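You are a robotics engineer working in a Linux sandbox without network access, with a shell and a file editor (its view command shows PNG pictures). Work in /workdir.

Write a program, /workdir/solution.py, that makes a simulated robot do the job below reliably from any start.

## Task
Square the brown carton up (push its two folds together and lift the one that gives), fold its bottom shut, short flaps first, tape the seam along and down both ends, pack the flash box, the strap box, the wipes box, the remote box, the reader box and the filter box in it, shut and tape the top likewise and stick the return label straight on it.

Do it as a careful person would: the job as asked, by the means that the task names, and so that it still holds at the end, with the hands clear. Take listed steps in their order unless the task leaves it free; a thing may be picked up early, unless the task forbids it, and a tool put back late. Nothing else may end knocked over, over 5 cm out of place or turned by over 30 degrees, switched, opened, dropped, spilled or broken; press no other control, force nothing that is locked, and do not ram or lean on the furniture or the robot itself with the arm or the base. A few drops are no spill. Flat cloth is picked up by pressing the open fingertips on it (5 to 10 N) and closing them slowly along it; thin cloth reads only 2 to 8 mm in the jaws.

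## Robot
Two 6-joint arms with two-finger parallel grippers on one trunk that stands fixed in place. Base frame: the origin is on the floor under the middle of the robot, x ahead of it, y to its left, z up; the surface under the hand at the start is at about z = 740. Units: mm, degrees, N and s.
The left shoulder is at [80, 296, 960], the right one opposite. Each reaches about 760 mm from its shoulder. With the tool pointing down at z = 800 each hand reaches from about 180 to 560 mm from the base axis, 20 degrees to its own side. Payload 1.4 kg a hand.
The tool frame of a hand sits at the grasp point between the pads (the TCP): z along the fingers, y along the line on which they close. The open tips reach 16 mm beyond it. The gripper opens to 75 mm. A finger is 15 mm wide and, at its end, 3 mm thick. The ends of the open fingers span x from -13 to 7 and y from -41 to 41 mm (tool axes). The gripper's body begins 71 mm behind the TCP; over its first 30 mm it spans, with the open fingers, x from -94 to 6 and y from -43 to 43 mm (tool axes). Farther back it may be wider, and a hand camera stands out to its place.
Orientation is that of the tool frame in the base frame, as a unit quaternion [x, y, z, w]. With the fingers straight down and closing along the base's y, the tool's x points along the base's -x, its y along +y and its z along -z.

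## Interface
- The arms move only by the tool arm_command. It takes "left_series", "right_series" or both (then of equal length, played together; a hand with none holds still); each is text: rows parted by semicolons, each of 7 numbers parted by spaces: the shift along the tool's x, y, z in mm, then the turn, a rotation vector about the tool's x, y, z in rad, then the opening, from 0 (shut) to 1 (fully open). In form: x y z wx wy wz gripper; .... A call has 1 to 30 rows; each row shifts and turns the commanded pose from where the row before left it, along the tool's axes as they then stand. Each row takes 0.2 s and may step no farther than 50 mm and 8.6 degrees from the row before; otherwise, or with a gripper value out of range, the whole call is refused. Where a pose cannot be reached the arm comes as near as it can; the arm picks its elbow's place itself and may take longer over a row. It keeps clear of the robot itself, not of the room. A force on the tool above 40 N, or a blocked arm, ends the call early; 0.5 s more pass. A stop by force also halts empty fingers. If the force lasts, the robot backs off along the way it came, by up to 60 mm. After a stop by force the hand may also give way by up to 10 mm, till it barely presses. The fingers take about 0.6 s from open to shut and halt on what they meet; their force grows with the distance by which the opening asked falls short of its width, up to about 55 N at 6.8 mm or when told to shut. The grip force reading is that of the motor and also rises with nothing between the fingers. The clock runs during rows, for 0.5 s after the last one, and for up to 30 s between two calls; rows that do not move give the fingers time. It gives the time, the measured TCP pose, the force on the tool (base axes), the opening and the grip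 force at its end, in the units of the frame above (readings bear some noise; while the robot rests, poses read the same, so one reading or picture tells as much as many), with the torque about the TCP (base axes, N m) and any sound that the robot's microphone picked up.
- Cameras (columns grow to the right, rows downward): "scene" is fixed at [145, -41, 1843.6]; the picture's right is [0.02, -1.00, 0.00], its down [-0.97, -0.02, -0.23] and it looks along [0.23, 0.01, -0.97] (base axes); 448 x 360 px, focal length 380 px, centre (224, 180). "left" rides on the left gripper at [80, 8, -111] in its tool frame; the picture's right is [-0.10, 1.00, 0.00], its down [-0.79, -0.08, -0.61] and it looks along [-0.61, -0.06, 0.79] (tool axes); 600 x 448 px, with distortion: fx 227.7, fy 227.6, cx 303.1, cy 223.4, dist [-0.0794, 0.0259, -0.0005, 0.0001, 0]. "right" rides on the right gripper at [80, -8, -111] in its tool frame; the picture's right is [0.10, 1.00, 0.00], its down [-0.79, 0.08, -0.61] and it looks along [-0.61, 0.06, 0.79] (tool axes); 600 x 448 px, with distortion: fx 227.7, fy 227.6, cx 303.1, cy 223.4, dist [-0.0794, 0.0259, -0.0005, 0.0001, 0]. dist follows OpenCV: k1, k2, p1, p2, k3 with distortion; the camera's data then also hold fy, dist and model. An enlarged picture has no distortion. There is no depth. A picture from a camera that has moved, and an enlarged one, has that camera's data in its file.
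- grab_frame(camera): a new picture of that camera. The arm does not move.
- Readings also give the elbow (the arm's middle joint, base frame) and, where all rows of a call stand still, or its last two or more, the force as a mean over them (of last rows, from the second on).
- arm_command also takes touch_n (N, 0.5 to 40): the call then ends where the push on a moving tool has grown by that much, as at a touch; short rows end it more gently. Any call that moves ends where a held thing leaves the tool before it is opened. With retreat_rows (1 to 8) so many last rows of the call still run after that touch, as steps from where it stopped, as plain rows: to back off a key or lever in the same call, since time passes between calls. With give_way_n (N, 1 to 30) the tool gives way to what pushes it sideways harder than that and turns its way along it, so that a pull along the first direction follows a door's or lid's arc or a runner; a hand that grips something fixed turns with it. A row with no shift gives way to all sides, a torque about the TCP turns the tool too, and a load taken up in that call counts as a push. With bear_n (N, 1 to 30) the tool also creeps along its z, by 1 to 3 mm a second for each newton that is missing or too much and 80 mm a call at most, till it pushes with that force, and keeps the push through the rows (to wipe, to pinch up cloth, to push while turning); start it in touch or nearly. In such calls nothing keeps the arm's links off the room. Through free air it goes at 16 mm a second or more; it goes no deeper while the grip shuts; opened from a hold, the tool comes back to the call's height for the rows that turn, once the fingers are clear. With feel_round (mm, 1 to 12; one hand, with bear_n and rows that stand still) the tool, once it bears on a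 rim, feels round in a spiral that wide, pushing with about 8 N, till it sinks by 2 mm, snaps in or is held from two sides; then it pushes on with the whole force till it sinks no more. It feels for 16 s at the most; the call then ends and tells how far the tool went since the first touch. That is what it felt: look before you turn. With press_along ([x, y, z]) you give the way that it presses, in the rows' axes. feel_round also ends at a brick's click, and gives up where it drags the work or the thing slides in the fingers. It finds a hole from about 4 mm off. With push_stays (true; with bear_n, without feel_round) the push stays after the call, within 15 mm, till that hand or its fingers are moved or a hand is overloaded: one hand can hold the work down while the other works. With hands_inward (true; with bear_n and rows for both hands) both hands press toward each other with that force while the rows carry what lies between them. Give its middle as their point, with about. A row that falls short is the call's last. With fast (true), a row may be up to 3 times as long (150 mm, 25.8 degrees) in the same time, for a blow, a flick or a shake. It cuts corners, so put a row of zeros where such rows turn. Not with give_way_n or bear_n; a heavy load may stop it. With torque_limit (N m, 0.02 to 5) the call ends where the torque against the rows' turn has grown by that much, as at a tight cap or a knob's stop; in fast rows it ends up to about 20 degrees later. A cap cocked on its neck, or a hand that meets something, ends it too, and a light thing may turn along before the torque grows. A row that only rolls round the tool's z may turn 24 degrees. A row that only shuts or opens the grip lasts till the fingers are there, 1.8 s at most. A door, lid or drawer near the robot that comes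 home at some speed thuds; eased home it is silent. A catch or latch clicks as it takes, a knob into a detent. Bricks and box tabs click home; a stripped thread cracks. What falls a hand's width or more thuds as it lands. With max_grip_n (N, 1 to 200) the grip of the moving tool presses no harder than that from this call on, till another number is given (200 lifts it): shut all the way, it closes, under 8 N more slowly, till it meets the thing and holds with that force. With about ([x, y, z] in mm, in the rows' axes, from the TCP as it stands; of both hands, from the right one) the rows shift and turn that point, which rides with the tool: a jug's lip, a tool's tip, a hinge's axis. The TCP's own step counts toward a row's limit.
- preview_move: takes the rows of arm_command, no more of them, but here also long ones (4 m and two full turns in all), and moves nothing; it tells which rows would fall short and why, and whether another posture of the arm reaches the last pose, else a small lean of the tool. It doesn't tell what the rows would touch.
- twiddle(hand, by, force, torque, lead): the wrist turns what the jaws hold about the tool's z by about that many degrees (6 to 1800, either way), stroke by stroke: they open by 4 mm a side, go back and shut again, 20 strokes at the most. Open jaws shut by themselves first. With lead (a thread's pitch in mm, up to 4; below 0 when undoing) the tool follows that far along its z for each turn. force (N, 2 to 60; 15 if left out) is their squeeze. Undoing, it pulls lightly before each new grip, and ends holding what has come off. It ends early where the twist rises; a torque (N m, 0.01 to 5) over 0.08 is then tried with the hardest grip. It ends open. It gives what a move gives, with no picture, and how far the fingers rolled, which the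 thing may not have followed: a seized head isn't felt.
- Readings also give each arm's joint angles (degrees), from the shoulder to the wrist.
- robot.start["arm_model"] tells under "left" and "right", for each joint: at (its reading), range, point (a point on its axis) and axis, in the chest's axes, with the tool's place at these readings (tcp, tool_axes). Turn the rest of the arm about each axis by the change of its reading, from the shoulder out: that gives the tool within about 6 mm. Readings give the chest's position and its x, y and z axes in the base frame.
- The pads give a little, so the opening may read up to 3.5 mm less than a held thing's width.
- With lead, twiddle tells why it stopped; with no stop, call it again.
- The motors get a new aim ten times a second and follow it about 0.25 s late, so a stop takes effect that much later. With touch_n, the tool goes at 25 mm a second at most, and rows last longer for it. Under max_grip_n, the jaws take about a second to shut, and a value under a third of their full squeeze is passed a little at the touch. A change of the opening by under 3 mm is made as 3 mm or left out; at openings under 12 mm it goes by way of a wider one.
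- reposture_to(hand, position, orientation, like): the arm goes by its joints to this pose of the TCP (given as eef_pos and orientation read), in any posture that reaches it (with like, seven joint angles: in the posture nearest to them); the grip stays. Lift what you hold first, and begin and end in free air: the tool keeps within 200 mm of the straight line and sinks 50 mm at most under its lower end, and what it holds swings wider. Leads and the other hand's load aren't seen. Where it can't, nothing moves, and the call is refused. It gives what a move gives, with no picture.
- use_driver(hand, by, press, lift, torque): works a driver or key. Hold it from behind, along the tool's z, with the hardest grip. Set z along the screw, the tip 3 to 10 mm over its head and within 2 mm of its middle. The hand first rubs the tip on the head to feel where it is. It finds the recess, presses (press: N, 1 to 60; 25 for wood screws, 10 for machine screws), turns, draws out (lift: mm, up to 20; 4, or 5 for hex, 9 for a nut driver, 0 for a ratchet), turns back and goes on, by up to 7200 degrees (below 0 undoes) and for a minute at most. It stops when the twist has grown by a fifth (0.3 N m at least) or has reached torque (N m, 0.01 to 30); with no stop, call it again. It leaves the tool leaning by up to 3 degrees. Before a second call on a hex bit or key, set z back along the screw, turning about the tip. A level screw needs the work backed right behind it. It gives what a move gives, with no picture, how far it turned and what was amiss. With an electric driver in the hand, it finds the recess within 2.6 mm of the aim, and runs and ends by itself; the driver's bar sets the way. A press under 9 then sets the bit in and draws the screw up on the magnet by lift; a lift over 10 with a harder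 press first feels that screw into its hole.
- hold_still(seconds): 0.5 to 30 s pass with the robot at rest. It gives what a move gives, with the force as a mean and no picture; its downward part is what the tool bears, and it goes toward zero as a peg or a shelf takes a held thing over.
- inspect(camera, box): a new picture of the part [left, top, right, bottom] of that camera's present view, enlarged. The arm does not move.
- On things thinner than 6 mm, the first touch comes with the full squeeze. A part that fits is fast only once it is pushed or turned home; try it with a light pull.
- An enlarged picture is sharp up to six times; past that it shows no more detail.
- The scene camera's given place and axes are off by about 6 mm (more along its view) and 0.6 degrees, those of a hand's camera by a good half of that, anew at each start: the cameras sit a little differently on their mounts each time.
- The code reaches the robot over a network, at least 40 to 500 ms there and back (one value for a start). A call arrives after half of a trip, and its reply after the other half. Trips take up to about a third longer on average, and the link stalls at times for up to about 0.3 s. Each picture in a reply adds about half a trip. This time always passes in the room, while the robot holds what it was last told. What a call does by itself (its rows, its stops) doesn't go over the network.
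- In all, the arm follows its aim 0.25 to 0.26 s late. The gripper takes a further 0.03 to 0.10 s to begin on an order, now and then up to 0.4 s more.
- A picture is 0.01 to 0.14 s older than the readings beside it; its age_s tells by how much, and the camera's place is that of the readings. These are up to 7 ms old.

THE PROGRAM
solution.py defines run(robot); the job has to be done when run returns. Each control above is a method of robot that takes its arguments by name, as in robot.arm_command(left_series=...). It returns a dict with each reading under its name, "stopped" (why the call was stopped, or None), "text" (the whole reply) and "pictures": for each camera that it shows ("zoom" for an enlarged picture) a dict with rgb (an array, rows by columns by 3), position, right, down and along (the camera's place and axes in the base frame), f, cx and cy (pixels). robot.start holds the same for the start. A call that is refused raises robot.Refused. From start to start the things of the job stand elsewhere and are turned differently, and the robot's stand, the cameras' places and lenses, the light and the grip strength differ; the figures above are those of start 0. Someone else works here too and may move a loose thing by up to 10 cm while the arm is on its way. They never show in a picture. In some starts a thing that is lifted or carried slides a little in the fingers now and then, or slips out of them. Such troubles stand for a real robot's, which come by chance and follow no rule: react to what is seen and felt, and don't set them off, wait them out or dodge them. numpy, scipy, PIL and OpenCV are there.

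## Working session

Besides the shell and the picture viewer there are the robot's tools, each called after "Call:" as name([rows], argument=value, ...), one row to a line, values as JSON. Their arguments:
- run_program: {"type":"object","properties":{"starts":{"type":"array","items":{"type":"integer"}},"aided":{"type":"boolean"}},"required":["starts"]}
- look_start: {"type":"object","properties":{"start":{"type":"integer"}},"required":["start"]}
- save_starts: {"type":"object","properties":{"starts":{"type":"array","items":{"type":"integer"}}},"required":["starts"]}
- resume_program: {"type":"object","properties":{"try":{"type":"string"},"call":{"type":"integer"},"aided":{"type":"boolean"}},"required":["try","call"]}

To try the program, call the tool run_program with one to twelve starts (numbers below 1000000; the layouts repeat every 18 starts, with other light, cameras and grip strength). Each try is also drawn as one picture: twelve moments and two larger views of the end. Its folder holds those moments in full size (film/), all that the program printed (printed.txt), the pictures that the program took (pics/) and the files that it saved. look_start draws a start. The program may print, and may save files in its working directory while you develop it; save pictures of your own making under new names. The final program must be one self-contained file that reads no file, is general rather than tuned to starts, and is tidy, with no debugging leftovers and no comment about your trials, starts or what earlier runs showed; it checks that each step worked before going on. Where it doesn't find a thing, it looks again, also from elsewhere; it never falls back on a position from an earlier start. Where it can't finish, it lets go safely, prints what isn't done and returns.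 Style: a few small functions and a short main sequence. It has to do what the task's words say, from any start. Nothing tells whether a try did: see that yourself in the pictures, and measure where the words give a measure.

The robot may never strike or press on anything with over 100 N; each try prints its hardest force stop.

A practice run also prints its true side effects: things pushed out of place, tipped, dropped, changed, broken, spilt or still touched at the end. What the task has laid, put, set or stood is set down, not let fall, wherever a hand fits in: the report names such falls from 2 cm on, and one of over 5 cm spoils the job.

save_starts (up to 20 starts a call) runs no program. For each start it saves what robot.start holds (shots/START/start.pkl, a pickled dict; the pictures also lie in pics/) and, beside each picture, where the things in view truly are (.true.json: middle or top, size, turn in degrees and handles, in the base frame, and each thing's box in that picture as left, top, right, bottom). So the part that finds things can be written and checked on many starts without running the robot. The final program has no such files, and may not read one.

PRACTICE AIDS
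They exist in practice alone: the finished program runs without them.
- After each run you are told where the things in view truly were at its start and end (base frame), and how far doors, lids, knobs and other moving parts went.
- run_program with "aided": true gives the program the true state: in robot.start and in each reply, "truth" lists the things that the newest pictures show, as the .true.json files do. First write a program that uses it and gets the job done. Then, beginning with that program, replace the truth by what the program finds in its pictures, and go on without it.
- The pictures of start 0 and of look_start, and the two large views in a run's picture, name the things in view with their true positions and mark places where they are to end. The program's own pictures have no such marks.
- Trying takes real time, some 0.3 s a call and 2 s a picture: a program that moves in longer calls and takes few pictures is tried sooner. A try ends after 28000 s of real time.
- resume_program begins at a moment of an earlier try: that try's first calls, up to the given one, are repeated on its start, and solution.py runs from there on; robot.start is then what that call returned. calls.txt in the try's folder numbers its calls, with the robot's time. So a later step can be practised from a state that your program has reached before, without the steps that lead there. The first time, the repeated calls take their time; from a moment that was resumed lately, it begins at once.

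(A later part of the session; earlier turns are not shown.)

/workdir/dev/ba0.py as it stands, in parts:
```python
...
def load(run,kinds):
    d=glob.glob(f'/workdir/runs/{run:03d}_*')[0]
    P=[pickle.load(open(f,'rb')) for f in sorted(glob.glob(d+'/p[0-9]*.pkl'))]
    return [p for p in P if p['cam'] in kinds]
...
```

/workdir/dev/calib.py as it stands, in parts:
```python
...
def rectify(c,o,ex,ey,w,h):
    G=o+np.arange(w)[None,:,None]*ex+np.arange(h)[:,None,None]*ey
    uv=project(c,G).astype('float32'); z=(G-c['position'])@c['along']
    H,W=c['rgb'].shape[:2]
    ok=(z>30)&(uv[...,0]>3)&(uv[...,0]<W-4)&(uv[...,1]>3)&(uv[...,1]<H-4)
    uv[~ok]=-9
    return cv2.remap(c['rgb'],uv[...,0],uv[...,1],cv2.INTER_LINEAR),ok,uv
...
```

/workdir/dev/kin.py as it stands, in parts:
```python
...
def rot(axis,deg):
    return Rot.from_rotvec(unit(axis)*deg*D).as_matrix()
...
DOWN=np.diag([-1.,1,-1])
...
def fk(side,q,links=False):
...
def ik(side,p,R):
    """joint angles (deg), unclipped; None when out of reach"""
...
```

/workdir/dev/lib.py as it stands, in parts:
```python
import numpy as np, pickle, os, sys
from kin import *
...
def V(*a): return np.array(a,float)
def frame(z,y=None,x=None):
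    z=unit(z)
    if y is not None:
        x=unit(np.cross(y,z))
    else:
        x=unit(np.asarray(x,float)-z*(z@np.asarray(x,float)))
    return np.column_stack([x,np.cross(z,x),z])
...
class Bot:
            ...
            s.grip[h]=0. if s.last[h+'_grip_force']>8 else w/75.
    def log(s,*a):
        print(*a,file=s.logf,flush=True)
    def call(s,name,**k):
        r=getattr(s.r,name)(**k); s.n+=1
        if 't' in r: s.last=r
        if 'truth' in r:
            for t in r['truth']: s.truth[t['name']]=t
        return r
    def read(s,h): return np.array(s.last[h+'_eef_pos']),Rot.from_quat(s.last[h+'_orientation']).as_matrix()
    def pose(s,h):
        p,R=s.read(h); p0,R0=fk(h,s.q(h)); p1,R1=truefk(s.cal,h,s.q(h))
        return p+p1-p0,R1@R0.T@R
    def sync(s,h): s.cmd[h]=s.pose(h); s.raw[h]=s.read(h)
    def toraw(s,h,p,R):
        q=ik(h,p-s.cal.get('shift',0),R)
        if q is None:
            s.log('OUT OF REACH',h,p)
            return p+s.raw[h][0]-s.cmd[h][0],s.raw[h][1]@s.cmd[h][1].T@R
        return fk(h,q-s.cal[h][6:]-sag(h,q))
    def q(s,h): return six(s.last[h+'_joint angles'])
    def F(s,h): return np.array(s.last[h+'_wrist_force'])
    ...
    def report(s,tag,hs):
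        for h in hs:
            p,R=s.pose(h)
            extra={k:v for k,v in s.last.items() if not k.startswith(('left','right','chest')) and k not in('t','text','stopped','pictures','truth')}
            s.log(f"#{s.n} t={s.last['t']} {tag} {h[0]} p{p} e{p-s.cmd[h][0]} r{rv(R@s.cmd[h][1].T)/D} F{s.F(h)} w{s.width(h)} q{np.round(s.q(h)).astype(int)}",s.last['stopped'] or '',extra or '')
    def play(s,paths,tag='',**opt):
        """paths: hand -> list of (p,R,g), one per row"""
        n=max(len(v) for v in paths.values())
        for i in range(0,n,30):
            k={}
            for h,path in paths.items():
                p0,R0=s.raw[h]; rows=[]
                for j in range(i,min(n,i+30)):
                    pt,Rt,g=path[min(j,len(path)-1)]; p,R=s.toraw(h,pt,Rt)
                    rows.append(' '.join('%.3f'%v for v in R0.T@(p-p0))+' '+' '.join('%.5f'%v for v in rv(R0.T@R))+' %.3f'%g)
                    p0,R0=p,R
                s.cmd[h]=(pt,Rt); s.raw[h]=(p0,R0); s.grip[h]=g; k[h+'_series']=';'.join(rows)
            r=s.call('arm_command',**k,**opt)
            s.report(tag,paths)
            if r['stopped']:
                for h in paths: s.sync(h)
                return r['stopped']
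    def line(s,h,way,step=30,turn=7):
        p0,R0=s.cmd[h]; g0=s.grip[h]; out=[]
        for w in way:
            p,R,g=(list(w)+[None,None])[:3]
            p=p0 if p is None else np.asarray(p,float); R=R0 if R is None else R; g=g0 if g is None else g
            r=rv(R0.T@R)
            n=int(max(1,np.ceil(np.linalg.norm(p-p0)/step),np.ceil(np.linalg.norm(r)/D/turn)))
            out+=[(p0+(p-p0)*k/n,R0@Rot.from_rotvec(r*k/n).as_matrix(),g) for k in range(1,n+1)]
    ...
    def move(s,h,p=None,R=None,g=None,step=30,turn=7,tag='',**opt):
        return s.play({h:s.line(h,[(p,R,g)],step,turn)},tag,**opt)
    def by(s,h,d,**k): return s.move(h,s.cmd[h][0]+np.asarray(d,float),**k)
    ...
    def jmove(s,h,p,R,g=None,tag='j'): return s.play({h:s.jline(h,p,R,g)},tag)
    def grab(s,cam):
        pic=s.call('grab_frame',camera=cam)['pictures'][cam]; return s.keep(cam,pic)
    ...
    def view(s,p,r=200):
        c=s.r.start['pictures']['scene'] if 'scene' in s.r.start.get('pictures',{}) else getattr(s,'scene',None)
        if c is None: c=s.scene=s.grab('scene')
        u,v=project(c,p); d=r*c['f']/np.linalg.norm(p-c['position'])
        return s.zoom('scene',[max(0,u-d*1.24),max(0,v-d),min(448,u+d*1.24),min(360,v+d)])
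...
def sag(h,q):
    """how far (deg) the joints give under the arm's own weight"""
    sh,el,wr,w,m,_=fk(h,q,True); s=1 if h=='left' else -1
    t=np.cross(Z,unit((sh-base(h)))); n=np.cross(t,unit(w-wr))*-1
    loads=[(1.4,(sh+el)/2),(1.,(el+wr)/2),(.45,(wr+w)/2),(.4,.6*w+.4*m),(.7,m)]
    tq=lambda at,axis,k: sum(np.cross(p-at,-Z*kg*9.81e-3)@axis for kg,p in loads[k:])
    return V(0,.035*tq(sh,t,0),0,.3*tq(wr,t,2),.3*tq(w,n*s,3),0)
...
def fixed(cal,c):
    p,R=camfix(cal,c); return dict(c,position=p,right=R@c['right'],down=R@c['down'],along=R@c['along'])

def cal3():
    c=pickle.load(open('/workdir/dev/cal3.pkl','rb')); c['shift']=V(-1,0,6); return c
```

Call:
run_program(starts=[3], aided=true)

```text
start 3: the program ran to its end; ended at 79 s after 44 calls; force stops 0; side effects: rt gun is still touched; picture: runs/009_start3/film.png
truly, at the start (base frame, mm): brown carton middle [500.0, 205.0, 742.0], turned -90.0 degrees; flash box middle [448.0, 382.0, 764.0], turned 95.0 degrees; brown carton inside top [455.0, 205.0, 818.0], turned -90.0 degrees; strap box middle [439.0, 472.0, 760.0], turned 95.0 degrees; wipes box middle [652.0, 401.0, 758.0], turned 95.0 degrees; remote box middle [651.0, 492.0, 757.0], turned 95.0 degrees; reader box middle [549.0, 482.0, 755.0], turned 95.0 degrees; filter box middle [552.0, 392.0, 754.0], turned 95.0 degrees; return label middle [574.0, -310.0, 815.0], turned -90.0 degrees; brown carton back bottom flap middle [411.0, 55.0, 751.0], turned to 0.0 degrees (shut 90.0, open 0.0); brown carton front bottom flap middle [411.0, 205.0, 742.0], turned to 0.0 degrees (shut 90.0, open 0.0); brown carton back wall middle [500.0, 55.0, 751.0], turned to 178.0 degrees (shut 90.0, open 0.0); brown carton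 left bottom flap middle [415.0, 240.0, 748.0], turned to 0.0 degrees (shut 90.0, open 0.0); brown carton left wall middle [500.0, 240.0, 748.0], turned to 2.0 degrees (shut 90.0, open 0.0); brown carton back top flap middle [589.0, 55.0, 751.0], turned to 0.0 degrees (shut 90.0, open 0.0); red tape gun middle [525.0, -155.0, 769.0], turned 10.0 degrees
truly, at the end (base frame, mm): brown carton middle [500.0, 205.0, 742.0], turned -90.0 degrees; flash box middle [448.0, 382.0, 764.0], turned 95.0 degrees; brown carton inside top [455.0, 205.0, 818.0], turned -90.0 degrees; strap box middle [439.0, 472.0, 760.0], turned 95.0 degrees; wipes box middle [652.0, 401.0, 758.0], turned 95.0 degrees; remote box middle [651.0, 492.0, 757.0], turned 95.0 degrees; reader box middle [549.0, 482.0, 755.0], turned 95.0 degrees; filter box middle [552.0, 392.0, 754.0], turned 95.0 degrees; return label middle [574.0, -310.0, 815.0], turned -90.0 degrees; red tape gun middle [448.0, -36.0, 931.0], turned -29.0 degrees; brown carton right bottom flap middle [415.0, 20.0, 744.0], turned to -0.0 degrees (shut 90.0, open 0.0); brown carton back bottom flap middle [411.0, 55.0, 751.0], turned to 0.0 degrees (shut 90.0, open 0.0); brown carton back wall middle [500.0, 55.0, 751.0], turned to 178.0 degrees (shut 90.0, open 0.0); brown carton back top flap middle [589.0, 55.0, 751.0], turned to 0.0 degrees (shut 90.0, open 0.0); brown carton front bottom flap middle [411.0, 205.0, 742.0], turned to 0.0 degrees (shut 90.0, open 0.0); brown carton left bottom flap middle [415.0, 240.0, 748.0], turned to 0.0 degrees (shut 90.0, open 0.0)
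truly, parts that move: brown carton back bottom flap turns from 90 (shut) to 0 (open) degrees: 0 at the start, 0 to 0 on the way, 0 at the end; brown carton front bottom flap turns from 90 (shut) to 0 (open) degrees: 0 at the start, 0 to 0 on the way, 0 at the end; brown carton back wall turns from 90 (shut) to 0 (open) degrees: 178 at the start, 178 to 178 on the way, 178 at the end; brown carton left bottom flap turns from 90 (shut) to 0 (open) degrees: 0 at the start, 0 to 0 on the way, 0 at the end; brown carton left wall turns from 90 (shut) to 0 (open) degrees: 2 at the start, 2 to 2 on the way, 2 at the end; brown carton back top flap turns from 90 (shut) to 0 (open) degrees: 0 at the start, 0 to 0 on the way, 0 at the end; brown carton left top flap turns from 90 (shut) to 0 (open) degrees: 0 at the start, 0 to 0 on the way, 0 at the end; brown carton front top flap turns from 90 (shut) to 0 (open) degrees: 0 at the start, 0 to 0 on the way, 0 at the end
```

```bash
cd /workdir; W=190 tools/l 42; tools/pm.py -c 3 -s 1
```

```text
/workdir/runs/009_start3
#1 t=2.2 j r p[360.6 -99.7 821.] e[0.6 0.3 1.] r[0.1 -0.6 -0.2] F[0.3 0.6 -0.2] w0.0 q[30 35 96 50 90 32] 
#2 t=3.5 r p[360.4 -99.9 777.2] e[0.4 0.1 2.2] r[-0.1 -0.4 -0.1] F[0.5 -0.4 0.6] w0.0 q[30 41 98 42 90 32] 
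#3 t=5.6 touch r p[360.7 -98.6 757.9] e[0.7 1.4 12.9] r[-0.1 -0.3 0.] F[-0.7 1. 0.4] w0.0 q[30 43 98 39 90 32] stopped in row 6 (right hand): the force on the tool changed by as much as was 
#4 t=7.5 hold r p[360.9 -98.8 757.8] e[0.2 -0.2 -0.] r[-0.1 0.2 -0.1] F[-0.7 -0.2 0.7] w0.0 q[30 44 98 40 90 32] 
#5 t=8.8 up r p[359.5 -99.9 794.9] e[-1.1 -1.3 -2.9] r[-0.3 0.4 -0.] F[-0.7 1.1 -0.5] w0.0 q[30 39 97 46 90 32] 
#6 t=10.7 hold r p[359.7 -99.7 794.8] e[-0.9 -1.1 -3.1] r[-0.2 0.4 0.] F[1.3 -1.4 0.2] w0.0 q[30 39 97 46 90 32] 
#7 t=13.0 j r p[440.1 -100. 825.] e[0.1 0. 5.] r[0.3 -0.6 -0.2] F[-1. 0.1 0.3] w0.0 q[25 50 68 62 90 27] 
#8 t=14.3 r p[440.9 -98.8 780.4] e[0.9 1.2 5.4] r[0.2 -0.4 -0.2] F[-0.3 0.1 0.7] w0.0 q[25 54 71 55 90 27] 
#9 t=16.6 touch r p[441.7 -97.5 757.] e[1.7 2.5 12.] r[0.2 -0.5 -0.1] F[0.4 0.2 0.3] w0.0 q[25 57 72 52 90 27] stopped in row 6 (right hand): the force on the tool changed by as much as was 
#10 t=18.5 hold r p[441.7 -98.4 756.8] e[-0. -0.9 -0.3] r[0.1 -0. -0.1] F[0.2 0.1 -0.8] w0.0 q[25 57 72 52 90 27] 
#11 t=19.8 up r p[440. -100.7 792.1] e[-1.7 -3.2 -5.] r[-0.1 0.6 -0.1] F[0. 0.7 -0.5] w0.0 q[25 54 70 58 90 27] 
#12 t=21.7 hold r p[440.3 -100.3 791.6] e[-1.4 -2.8 -5.5] r[-0.1 0.5 -0.2] F[0.3 0.4 -0.9] w0.0 q[25 54 70 58 90 27] 
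#13 t=24.0 j r p[383.7 -200.6 902.4] e[3.7 -0.6 2.4] r[0.3 -0.5 0.] F[1.7 0.5 1.5] w75.0 q[15 25 92 64 90 16] 
#14 t=26.7 j l p[355.7 251.2 820.9] e[0.7 1.2 0.9] r[0.2 -0.3 -0.] F[-0.9 0.3 0.] w0.0 q[8 25 113 43 88 5] 
#15 t=28.0 l p[355.3 251.1 775.7] e[0.3 1.1 0.7] r[0.2 -0.3 0.1] F[-1.8 -0.1 1.1] w0.0 q[8 31 116 34 88 5] 
#16 t=30.0 touch l p[354. 250.9 758.] e[-1. 0.9 13.] r[0.2 0.1 0.1] F[-0.1 -0.8 0.4] w0.0 q[8 34 116 31 88 5] stopped in row 6 (left hand): the force on the tool changed by as much as was as
#17 t=31.9 hold l p[354. 250.9 757.9] e[-0. 0. -0.1] r[0. -0. -0.] F[-0.4 0.1 1.] w0.0 q[8 34 116 31 88 5] 
#18 t=33.2 up l p[352.2 251.1 795.7] e[-1.8 0.2 -2.3] r[0. 0.1 -0.1] F[0.2 -0.3 -1.3] w0.0 q[8 28 115 38 88 5] 
#19 t=35.1 hold l p[352.6 251.4 795.4] e[-1.4 0.5 -2.6] r[-0. 0.1 0.] F[0.5 -0.9 -0.3] w0.0 q[8 28 115 38 88 5] 
#20 t=37.2 j l p[358. 97.7 822.8] e[3. -2.3 2.8] r[-0.5 -0.7 -0.1] F[-1.5 0.3 0.6] w0.0 q[30 34 97 49 88 27] 
#21 t=38.5 l p[358.4 97.8 780.7] e[3.4 -2.2 5.7] r[-0.5 -0.5 -0.] F[0.2 -1. -0.2] w0.0 q[30 39 99 41 88 27] 
#22 t=40.8 touch l p[357.4 98.2 758.2] e[2.4 -1.8 13.2] r[-0.3 -0.4 -0.] F[0.2 -0.3 0.8] w0.0 q[30 42 100 38 88 28] stopped in row 6 (left hand): the force on the tool changed by as much as 
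#23 t=42.7 hold l p[357.4 98.2 758.2] e[0. 0. 0.] r[0. 0. 0.] F[0.9 0.4 1.3] w0.0 q[30 42 100 38 88 28] 
#24 t=44.0 up l p[355.6 98.9 795.9] e[-1.8 0.7 -2.3] r[0.2 0.3 -0.] F[-0.4 0.4 -0.2] w0.0 q[30 38 99 45 88 27] 
#25 t=45.9 hold l p[355.9 98.8 795.7] e[-1.5 0.6 -2.5] r[0.1 0.3 -0.] F[0.6 -0.1 -0.2] w0.0 q[30 38 99 44 88 27] 
#26 t=49.8 j l p[252.4 449.5 952.] e[2.4 -0.5 2.] r[0.2 -0.1 -0.3] F[-0.1 1.3 0.1] w75.0 q[-37 3 109 69 88 -10] 
#27 t=52.2 j r p[303.1 -351.1 899.3] e[3.1 -1.1 -0.7] r[0. -0.3 -0.3] F[-1.3 1. 0.3] w75.0 q[-10 7 116 58 90 -9] 
#29 t=56.1 j r p[470.5 -182.5 854.9] e[4.9 0.3 5.9] r[0.5 -0.8 -0.2] F[-1.6 -0.4 -0.2] w60.0 q[15 48 64 67 89 7] 
#31 t=58.2 r p[471.3 -182.5 768.2] e[5.8 0.3 7.2] r[0.5 -0.7 -0.2] F[-0.5 -0.2 1.] w60.0 q[15 56 72 53 89 7] 
#33 t=60.4 r p[471.2 -182.3 767.9] e[5.6 0.5 6.9] r[0.6 -0.8 -0.2] F[-0.4 -0.3 1.] w21.8 q[15 56 72 53 89 7] 
#34 t=61.5 r p[471.2 -182.3 767.9] e[5.6 0.5 6.9] r[0.6 -0.8 -0.2] F[-0.2 -0.3 1.5] w21.8 q[15 56 72 53 89 7] 
#35 t=63.4 hold r p[471.2 -182.3 767.9] e[5.6 0.5 6.9] r[0.6 -0.8 -0.2] F[-0.7 0. 1.7] w21.8 q[15 56 72 53 89 7] 
#37 t=66.3 r p[458.3 -187.7 847.1] e[-7.3 -4.9 -13.9] r[-0.8 2.8 -0.1] F[-1.2 -0.6 -4.3] w21.8 q[15 50 64 70 90 7] 
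#38 t=68.2 hold r p[458.4 -186.8 846.9] e[-7.1 -4.1 -14.1] r[-0.8 2.6 -0.1] F[0.1 -0.4 -4.5] w21.8 q[15 50 64 70 90 7] 
{'name': 'red tape gun', 'centre': [511.0, -160.0, 843.0], 'size': [307.0, 125.0, 58.0], 'yaw': 10.0, 'tilt': 4, 'foot_top_z': [803.0, 883.0], 'handles': [[422.0, -193.0, 849.0]]}
#40 t=75.7 j r p[423.3 -3.4 898.8] e[-2.6 -5.4 -32.8] r[-2.6 8. -0.5] F[1.3 0.6 -6.] w21.8 q[23 36 136 -67 56 87] 
#41 t=77.0 j r p[398.5 -4.4 920.8] e[-1.5 -4.4 -29.2] r[-2.8 7.7 -0.6] F[1.1 0. -5.2] w21.8 q[24 34 141 -76 54 92] 
{'name': 'red tape gun', 'centre': [448.0, -36.0, 931.0], 'size': [307.0, 125.0, 58.0], 'yaw': -29.0, 'tilt': 84, 'foot_top_z': [853.0, 1008.0], 'handles': [[365.0, 9.0, 921.0]]}
/workdir/runs/009_start3 (1446, 1080) 8
```

View /workdir/pics/m.png

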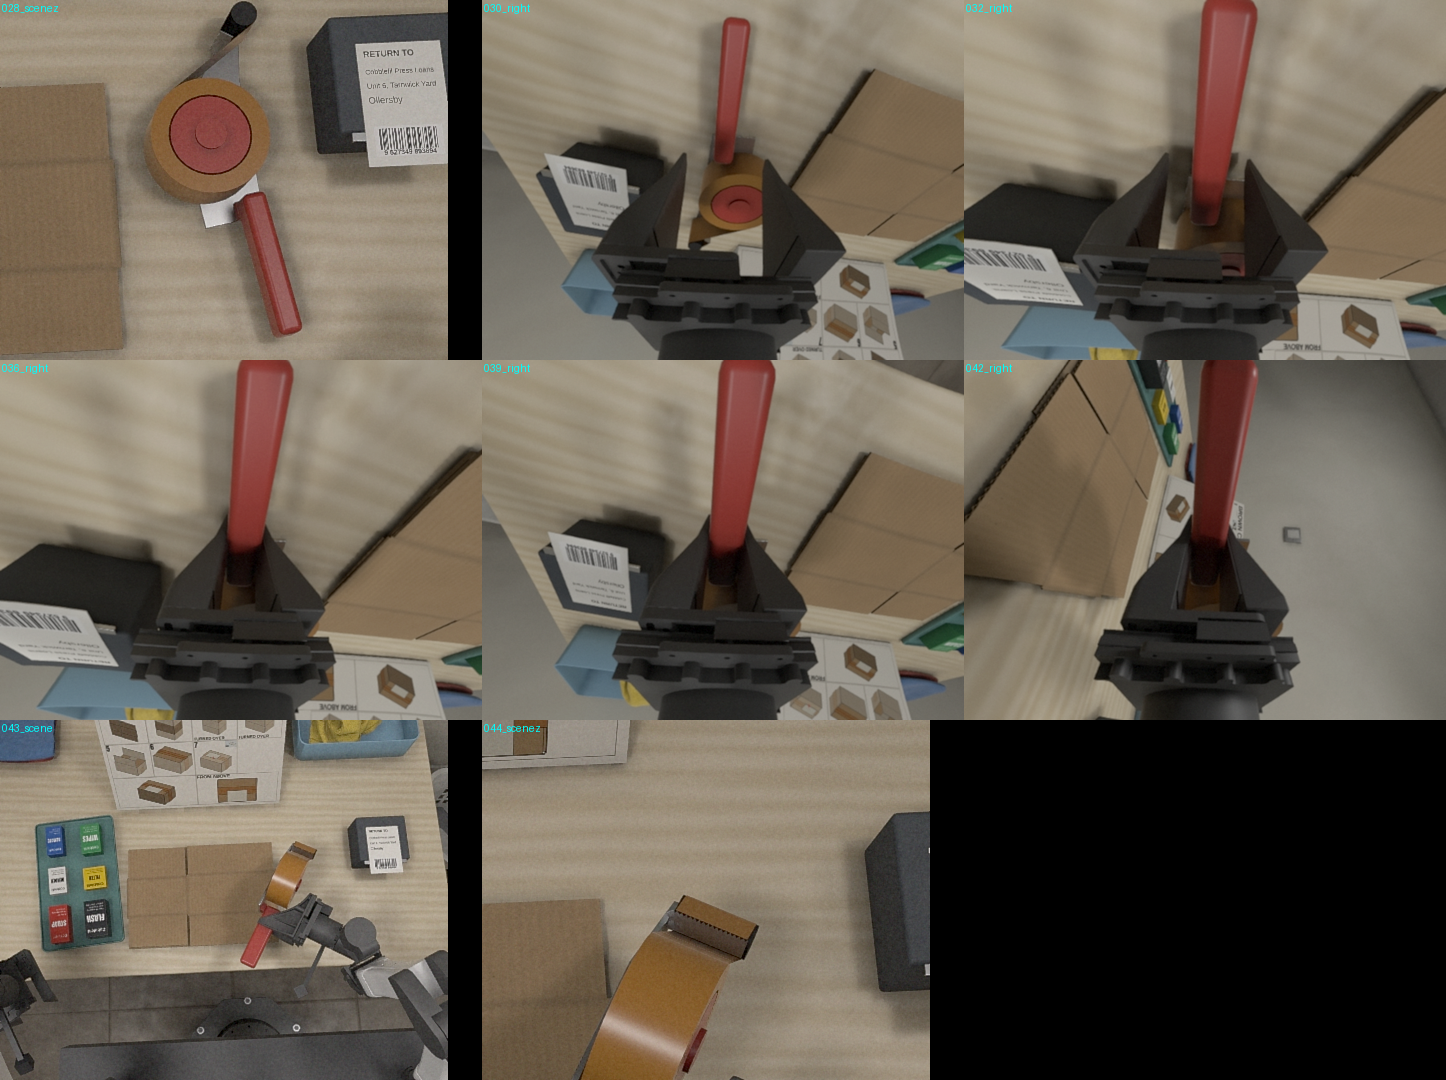

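```bash
cd /workdir/dev; python3 - <<'E'
s=open('lib.py').read()
s=s.replace("import numpy as np, pickle, os, sys","import numpy as np, pickle, os, sys, re, glob, copy")
s=s.replace("""        s.n=0
""","""        s.n=0; s.load={'left':[],'right':[]}; s.push={'left':None,'right':None}; s.mem={}; s.stf=open('state.pk','wb')
        if s.last.get('t',0)>0 and s.restore(): return
""")
s=s.replace("""    def log(s,*a):""","""    KEEP='cal raw cmd grip load push mem n truth'.split()
    def snap(s):
        pickle.dump(((s.last['t'],s.last['left_eef_pos'],s.last['right_eef_pos']),{k:getattr(s,k) for k in s.KEEP}),s.stf); s.stf.flush()
    def restore(s):
        key=(s.last['t'],s.last['left_eef_pos'],s.last['right_eef_pos'])
        for f in sorted(glob.glob('/workdir/runs/*/state.pk'),reverse=True):
            got=None
            with open(f,'rb') as fh:
                try:
                    while 1:
                        k,st=pickle.load(fh)
                        if k==key: got=st
                except EOFError: pass
            if got: s.__dict__.update(got); s.log('resumed from',f,s.n); return True
        s.log('NO STATE FOUND')
    def hold(s,t=.5,tag='hold',hs=()):
        s.call('hold_still',seconds=t); s.report(tag,hs)
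    def anchor(s,h):
        p,R=s.toraw(h,*s.cmd[h]); q=list(s.last[h+'_joint angles'])
        s.call('reposture_to',hand=h,position=[float(v) for v in p],orientation=[float(v) for v in Rot.from_matrix(R).as_quat()],like=q); s.raw[h]=(p,R); s.report('anchor',[h])
    def log(s,*a):""")
s=s.replace("""        for h in hs:
            p,R=s.pose(h)""","""        s.snap()
        for h in hs:
            p,R=s.pose(h)""")
s=s.replace("k not in('t','text','stopped','pictures','truth')}","k not in('t','text','stopped','pictures','truth') and not k.startswith('stopped')}")
s=s.replace("s.last['stopped'] or ''","(s.last['stopped'] or '').replace('stopped in ','').split('; the commanded pose now lies on the row')[0].replace('the force on the tool changed by as much as was asked','TOUCH')")
s=s.replace("def toraw(s,h,p,R):","def toraw(s,h,p,R,push=None):")
s=s.replace("""        return fk(h,q-s.cal[h][6:]-sag(h,q))
""","""        tq=sum((torques(h,q,at,-Z*w) for w,at in s.load[h]),np.zeros(6))
        if push is not None: tq-=torques(h,q,push[1],push[0])
        return fk(h,q-s.cal[h][6:]-sag(h,q)-tq/KP/D)
""")
s=s.replace("pt,Rt,g=path[min(j,len(path)-1)]; p,R=s.toraw(h,pt,Rt)\n","pt,Rt,g,*pu=path[min(j,len(path)-1)]; s.push[h]=pu[0] if pu else None; p,R=s.toraw(h,pt,Rt,s.push[h]); seen[h].append(((p,R),(pt,Rt)))\n")
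s=s.replace("            k={}\n","            k={}; seen={h:[(s.raw[h],s.cmd[h])] for h in paths}\n")
s=s.replace("""            s.report(tag,paths)
            if r['stopped']:
                for h in paths: s.sync(h)
                return r['stopped']
""","""            if r['stopped']:
                m=re.search(r'in row (\\d+)',r['stopped'])
                for h in paths:
                    if m and "row's line" in r['stopped']:
                        n1=int(m[1]); (a,ta),(c,tc)=seen[h][n1-1:n1+1]; d=c[0]-a[0]; u=(s.read(h)[0]-a[0])@d/max(d@d,1e-6)
                        s.raw[h]=(a[0]+u*d,c[1]); s.cmd[h]=(ta[0]+u*(tc[0]-ta[0]),tc[1])
                    else: s.sync(h)
            s.report(tag,paths)
            if r['stopped']: return r['stopped']
""")
s+='''
KP=V(80,80,80,10,10,10)
def torques(h,q,at,F):
    """joint torques (N m) of the force F (base axes) on the tool's point at"""
    p,R=fk(h,q); out=[]
    for e in np.eye(6):
        p1,R1=fk(h,q+e*.01); out.append((p1-p+(R1-R)@at)@F/(.01*D)/1000)
    return np.array(out)
'''
open('lib.py','w').write(s)
E
cat > exp.py <<'E'
from lib import *
def run(robot):
    b=Bot(robot,cal3())
    b.jmove('left',V(250,450,950),rot(Z,30)@DOWN,1)
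    f=rot(Z,10)@X; H=V(436,-188,769); R=rot(Z,10)@DOWN
    b.jmove('right',H+f*40+Z*80,R,.8); b.anchor('right')
    b.move('right',H+f*40-Z*9)
    b.move('right',g=0); b.hold(1,hs=['right']); b.grab('right'); b.log(b.truth.get('red tape gun'))
    b.load['right']=[(4.6,V(-75,10,-8))]
    b.by('right',(0,0,100),step=15); b.hold(1,hs=['right'])
    data=[]
    def rec():
        b.hold(.7); b.grab('right'); data.append((b.q('right'),ik('right',*b.raw['right']),b.pose('right'),b.truth.get('red tape gun'))); pickle.dump(data,open('data.pk','wb'))
    rec()
    b.jmove('right',V(380,0,950),rot(Z,30)@DOWN); rec()
    p,R=b.pose('right'); b.view(p+R@V(-150,0,0),50); b.view(p+R@V(-50,0,0),160)
    for k,(az,th) in enumerate([(60,0),(60,-90),(60,-45),(30,-120),(30,-170)]):
        z=rot(Z,az)@X; R=frame(z,y=Z)@rot(Z,-th)
        b.jmove('right',V(400,0,1100),R); rec()
        p,R=b.pose('right'); b.view(p+R@V(-160,0,-8),35)
E
```

```text
(no output)
```

Call:
run_program(starts=[3])

```text
start 3: the program ran to its end; ended at 63 s after 37 calls; force stops 0; side effects: rt gun is still touched; picture: runs/010_start3/film.png
truly, at the start (base frame, mm): brown carton middle [500.0, 205.0, 742.0], turned -90.0 degrees; flash box middle [448.0, 382.0, 764.0], turned 95.0 degrees; brown carton inside top [455.0, 205.0, 818.0], turned -90.0 degrees; strap box middle [439.0, 472.0, 760.0], turned 95.0 degrees; wipes box middle [652.0, 401.0, 758.0], turned 95.0 degrees; remote box middle [651.0, 492.0, 757.0], turned 95.0 degrees; reader box middle [549.0, 482.0, 755.0], turned 95.0 degrees; filter box middle [552.0, 392.0, 754.0], turned 95.0 degrees; return label middle [574.0, -310.0, 815.0], turned -90.0 degrees; brown carton back bottom flap middle [411.0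, 55.0, 751.0], turned to 0.0 degrees (shut 90.0, open 0.0); brown carton front bottom flap middle [411.0, 205.0, 742.0], turned to 0.0 degrees (shut 90.0, open 0.0); brown carton back wall middle [500.0, 55.0, 751.0], turned to 178.0 degrees (shut 90.0, open 0.0); brown carton left bottom flap middle [415.0, 240.0, 748.0], turned to 0.0 degrees (shut 90.0, open 0.0); brown carton left wall middle [500.0, 240.0, 748.0], turned to 2.0 degrees (shut 90.0, open 0.0); brown carton back top flap middle [589.0, 55.0, 751.0], turned to 0.0 degrees (shut 90.0, open 0.0); red tape gun middle [525.0, -155.0, 769.0], turned 10.0 degrees
truly, at the end (base frame, mm): brown carton middle [500.0, 205.0, 742.0], turned -90.0 degrees; flash box middle [448.0, 382.0, 764.0], turned 95.0 degrees; brown carton inside top [455.0, 205.0, 818.0], turned -90.0 degrees; strap box middle [439.0, 472.0, 760.0], turned 95.0 degrees; wipes box middle [652.0, 401.0, 758.0], turned 95.0 degrees; remote box middle [651.0, 492.0, 757.0], turned 95.0 degrees; reader box middle [549.0, 482.0, 755.0], turned 95.0 degrees; filter box middle [552.0, 392.0, 754.0], turned 95.0 degrees; return label middle [574.0, -310.0, 815.0], turned -90.0 degrees; red tape gun middle [445.0, -34.0, 1108.0], turned 149.0 degrees; brown carton left bottom flap middle [415.0, 240.0, 748.0], turned to 0.0 degrees (shut 90.0, open 0.0); brown carton back wall middle [500.0, 55.0, 751.0], turned to 178.0 degrees (shut 90.0, open 0.0); brown carton front bottom flap middle [411.0, 205.0, 742.0], turned to 0.0 degrees (shut 90.0, open 0.0); brown carton back bottom flap middle [411.0, 55.0, 751.0], turned to 0.0 degrees (shut 90.0, open 0.0); loan tray middle [548.0, 436.0, 746.0], turned 95.0 degrees; brown carton back top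 flap middle [589.0, 55.0, 751.0], turned to 0.0 degrees (shut 90.0, open 0.0)
truly, parts that move: brown carton back bottom flap turns from 90 (shut) to 0 (open) degrees: 0 at the start, 0 to 0 on the way, 0 at the end; brown carton front bottom flap turns from 90 (shut) to 0 (open) degrees: 0 at the start, 0 to 0 on the way, 0 at the end; brown carton back wall turns from 90 (shut) to 0 (open) degrees: 178 at the start, 178 to 178 on the way, 178 at the end; brown carton left bottom flap turns from 90 (shut) to 0 (open) degrees: 0 at the start, 0 to 0 on the way, 0 at the end; brown carton left wall turns from 90 (shut) to 0 (open) degrees: 2 at the start, 2 to 2 on the way, 2 at the end; brown carton back top flap turns from 90 (shut) to 0 (open) degrees: 0 at the start, 0 to 0 on the way, 0 at the end; brown carton right wall turns from 90 (shut) to 0 (open) degrees: 2 at the start, 2 to 2 on the way, 2 at the end; brown carton right bottom flap turns from 90 (shut) to 0 (open) degrees: -0 at the start, -0 to -0 on the way, -0 at the end
```

```bash
cd /workdir; W=190 tools/l 42; tools/pm.py -c 3 -s 1.2 -k scenez
```

```text
/workdir/runs/010_start3
#1 t=1.7 j l p[250.3 450.1 951.6] e[0.3 0.1 1.6] r[0.5 0.1 -0.4] F[-0.5 -0.7 0.2] w75.0 q[-37 3 109 69 88 -10] 
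#2 t=4.8 j r p[474.1 -182.3 849.4] e[-1.2 -1.2 0.4] r[-0.3 0.1 -0.3] F[-0.9 -0.7 0.2] w60.0 q[15 51 61 69 90 7] 
#3 t=6.0 anchor r p[475.4 -180.9 851.] e[-0. 0.2 2.] r[-0.1 -0.2 -0.3] F[-0.1 1. 0.] w60.0 q[15 51 61 69 90 7] 
#4 t=7.5 r p[475.9 -180.3 768.9] e[0.5 0.8 8.9] r[-0. -0.2 -0.3] F[-1.7 -0.4 2.2] w60.0 q[15 58 68 56 90 7] 
#5 t=9.0 r p[476. -178.8 767.8] e[0.6 2.2 7.8] r[0.3 -0.3 -0.3] F[-0.1 0. 2.3] w21.8 q[15 58 68 55 90 7] 
#6 t=10.9 hold r p[476. -178.8 767.8] e[0.6 2.2 7.8] r[0.3 -0.3 -0.3] F[0. 0.1 3.6] w21.8 q[15 58 68 55 90 7] 
None
#8 t=13.8 r p[473.6 -181.5 857.4] e[-1.7 -0.4 -2.6] r[0.2 0.4 -0.3] F[-1.9 -0.7 -5.] w21.8 q[15 51 60 71 90 7] 
#9 t=15.7 hold r p[473.6 -180.7 857.5] e[-1.8 0.3 -2.5] r[0.2 0.3 -0.2] F[0.8 -0.5 -4.3] w21.8 q[15 51 60 71 90 7] 
UNREACHABLE right [380. 0. 950.] [42. 61.1 18.7 100.2 90. 12.]
#12 t=20.4 j r p[420.8 -46. 919.3] e[40.8 -46. -30.7] r[-0. 0.1 -5.7] F[-1.2 -0.5 -4.4] w21.8 q[34 55 38 88 90 11] 
#17 t=30.9 j r p[441. -46.9 1077.6] e[41. -46.9 -22.4] r[0.6 -0.4 -6.] F[-0.1 -0.2 -2.7] w21.8 q[16 8 132 -51 52 92] 
UNREACHABLE right [400. 0. 1100.] [31.3 3.9 141.5 -55.3 61.3 180.]
#21 t=36.1 j r p[435.7 -41.4 1083.7] e[35.7 -41.4 -16.3] r[-34.4 -52.3 -5.1] F[0.5 0.1 -4.7] w21.8 q[18 8 135 -52 54 118] 
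UNREACHABLE right [400. 0. 1100.] [26.3 5. 136.4 -51.4 56.3 135.]
#25 t=42.1 j r p[433. -41.8 1080.6] e[33. -41.8 -19.4] r[-35.1 -53.1 -5.1] F[0.4 0.7 -2.9] w21.8 q[18 3 132 -43 54 72] 
UNREACHABLE right [400. 0. 1100.] [51.9 2.6 141. -53.6 111.9 -150.]
#29 t=51.9 j r p[506.6 -67.2 1073.6] e[84.9 -74.1 51.4] r[-33.6 -54.7 -4.7] F[-0.9 0. -4.] w21.8 q[24 18 135 -78 66 -65] 
#30 t=54.2 j r p[502.8 -70.4 1088.7] e[102.8 -70.4 -11.3] r[48.2 18.5 23.2] F[0.3 0.4 -3.4] w21.8 q[25 21 135 -83 69 -93] 
#34 t=60.3 j r p[501.4 -69.3 1086.1] e[101.4 -69.3 -13.9] r[48.7 18.8 23.1] F[-0.3 0.5 -4.6] w21.8 q[23 14 135 -76 67 -42] 
/workdir/runs/010_start3 (1611, 1296) 7
```

View /workdir/pics/m.png

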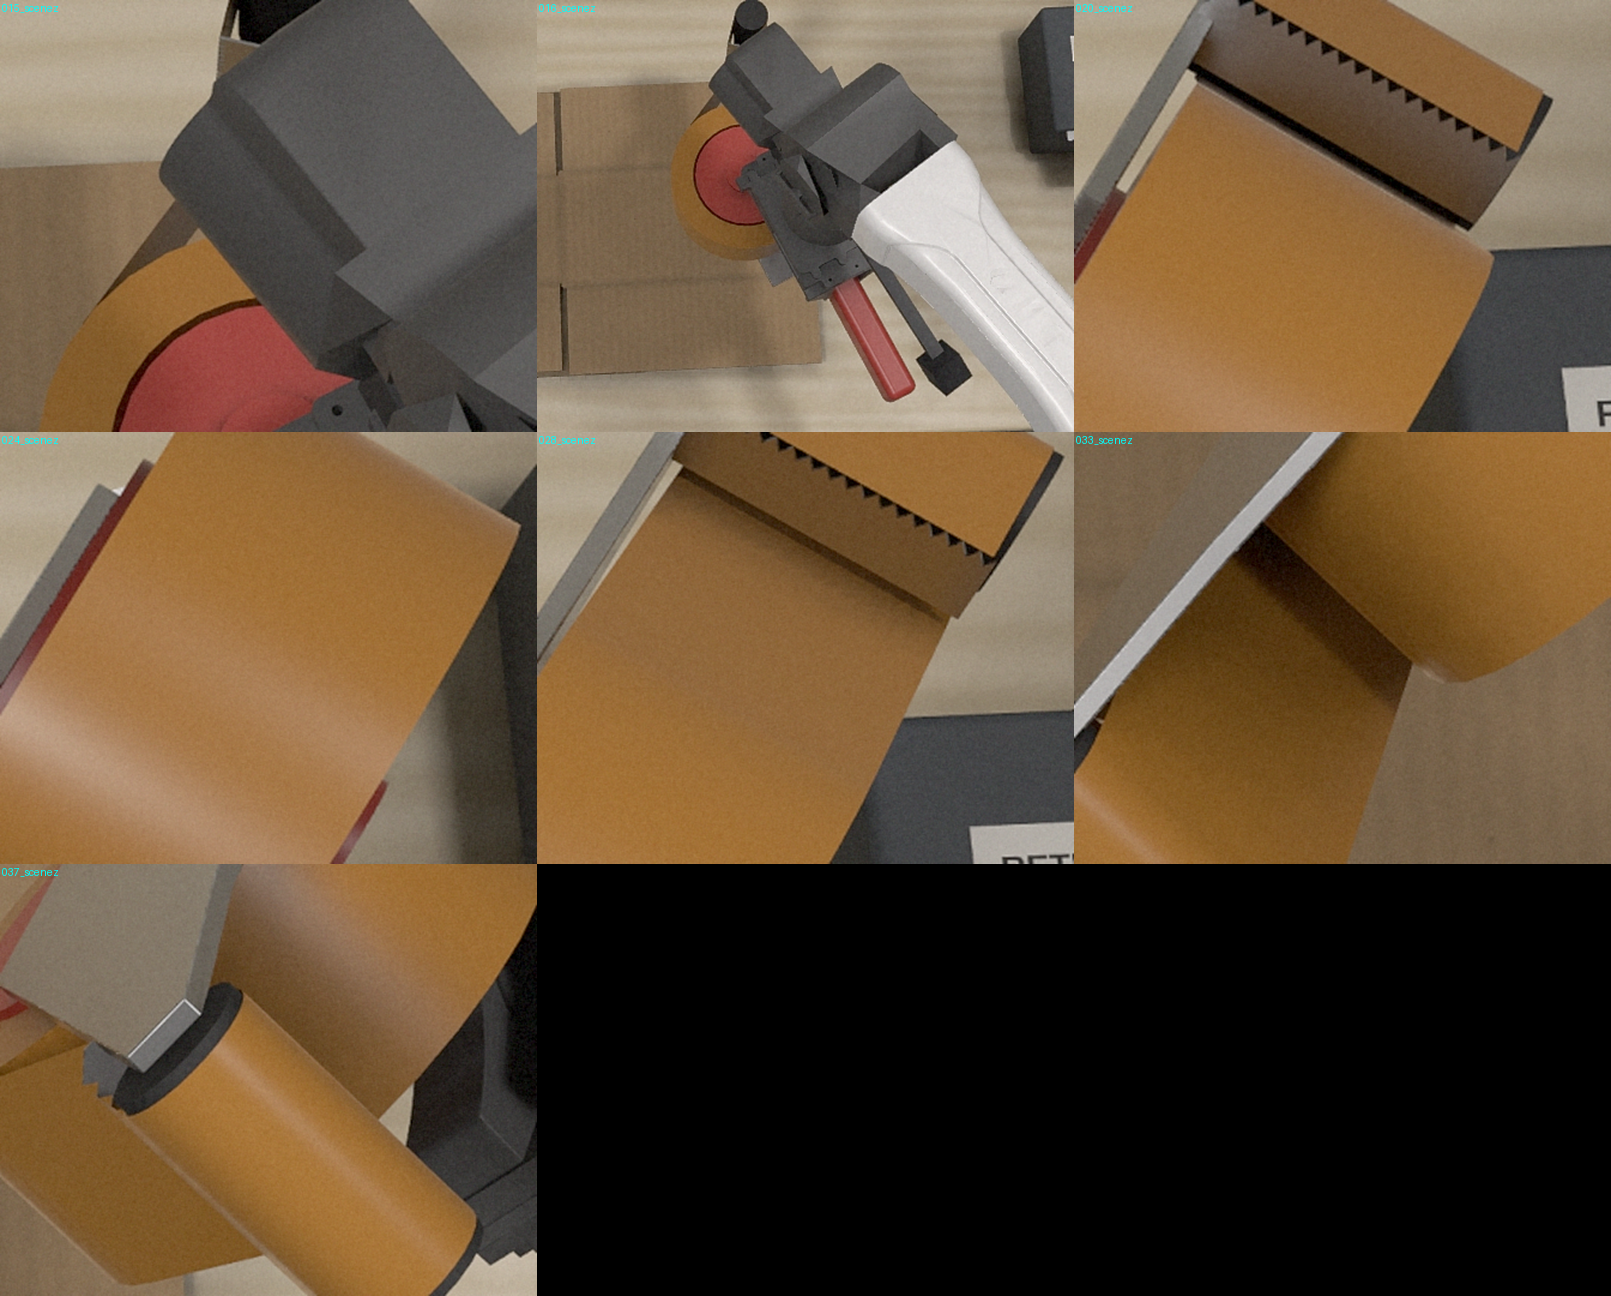

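```bash
cd /workdir/dev; cat > look.py <<'E'
from calib import *
def pic(run,n):
    return pickle.load(open(glob.glob(f'/workdir/runs/{run:03d}_*/p{n:03d}_*.pkl')[0],'rb'))
def plan(c,o,ex,ey,xr,yr,s=3,grid=20,gam=.7):
    """picture rectified on the plane through o; x to the right, y up"""
    w,h=int((xr[1]-xr[0])*s),int((yr[1]-yr[0])*s)
    im=rectify(c,o+ex*xr[0]+ey*yr[1],ex/s,-ey/s,w,h)[0]; im=(255*(im/255.)**gam).astype('uint8')
    for x in range(int(np.ceil(xr[0]/grid))*grid,xr[1],grid):
        for y in range(int(np.ceil(yr[0]/grid))*grid,yr[1],grid):
            cv2.drawMarker(im,(int((x-xr[0])*s),int((yr[1]-y)*s)),(0,255,255),0,5)
        cv2.putText(im,str(x),(int((x-xr[0])*s)-8,10),0,.33,(0,0,255))
    for y in range(int(np.ceil(yr[0]/grid))*grid,yr[1],grid): cv2.putText(im,str(y),(0,int((yr[1]-y)*s)+3),0,.33,(0,0,255))
    return im
def save(im,n='m'): cv2.imwrite(f'/workdir/pics/{n}.png',im[...,::-1])
E
python3 - <<'E'
from look import *
f=rot(Z,10)@X;u=rot(Z,10)@Y;H=V(436,-188,0)
c=pic(9,28)
c2=pic(6,12); c2=fixed(cal3(),dict(c2,hand=None))
a=plan(c,H+Z*794,f,u,(-80,260),(-30,120),3.6)
b=plan(c,H+Z*782,f,u,(-80,260),(-30,40),3.6)
d=np.hstack([plan(c2,H+Z*z,f,u,(180,248),(-30,40),9,10) for z in (794,745)])
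save(np.vstack([a,b,d]))
E
```

```text
(no output)
```

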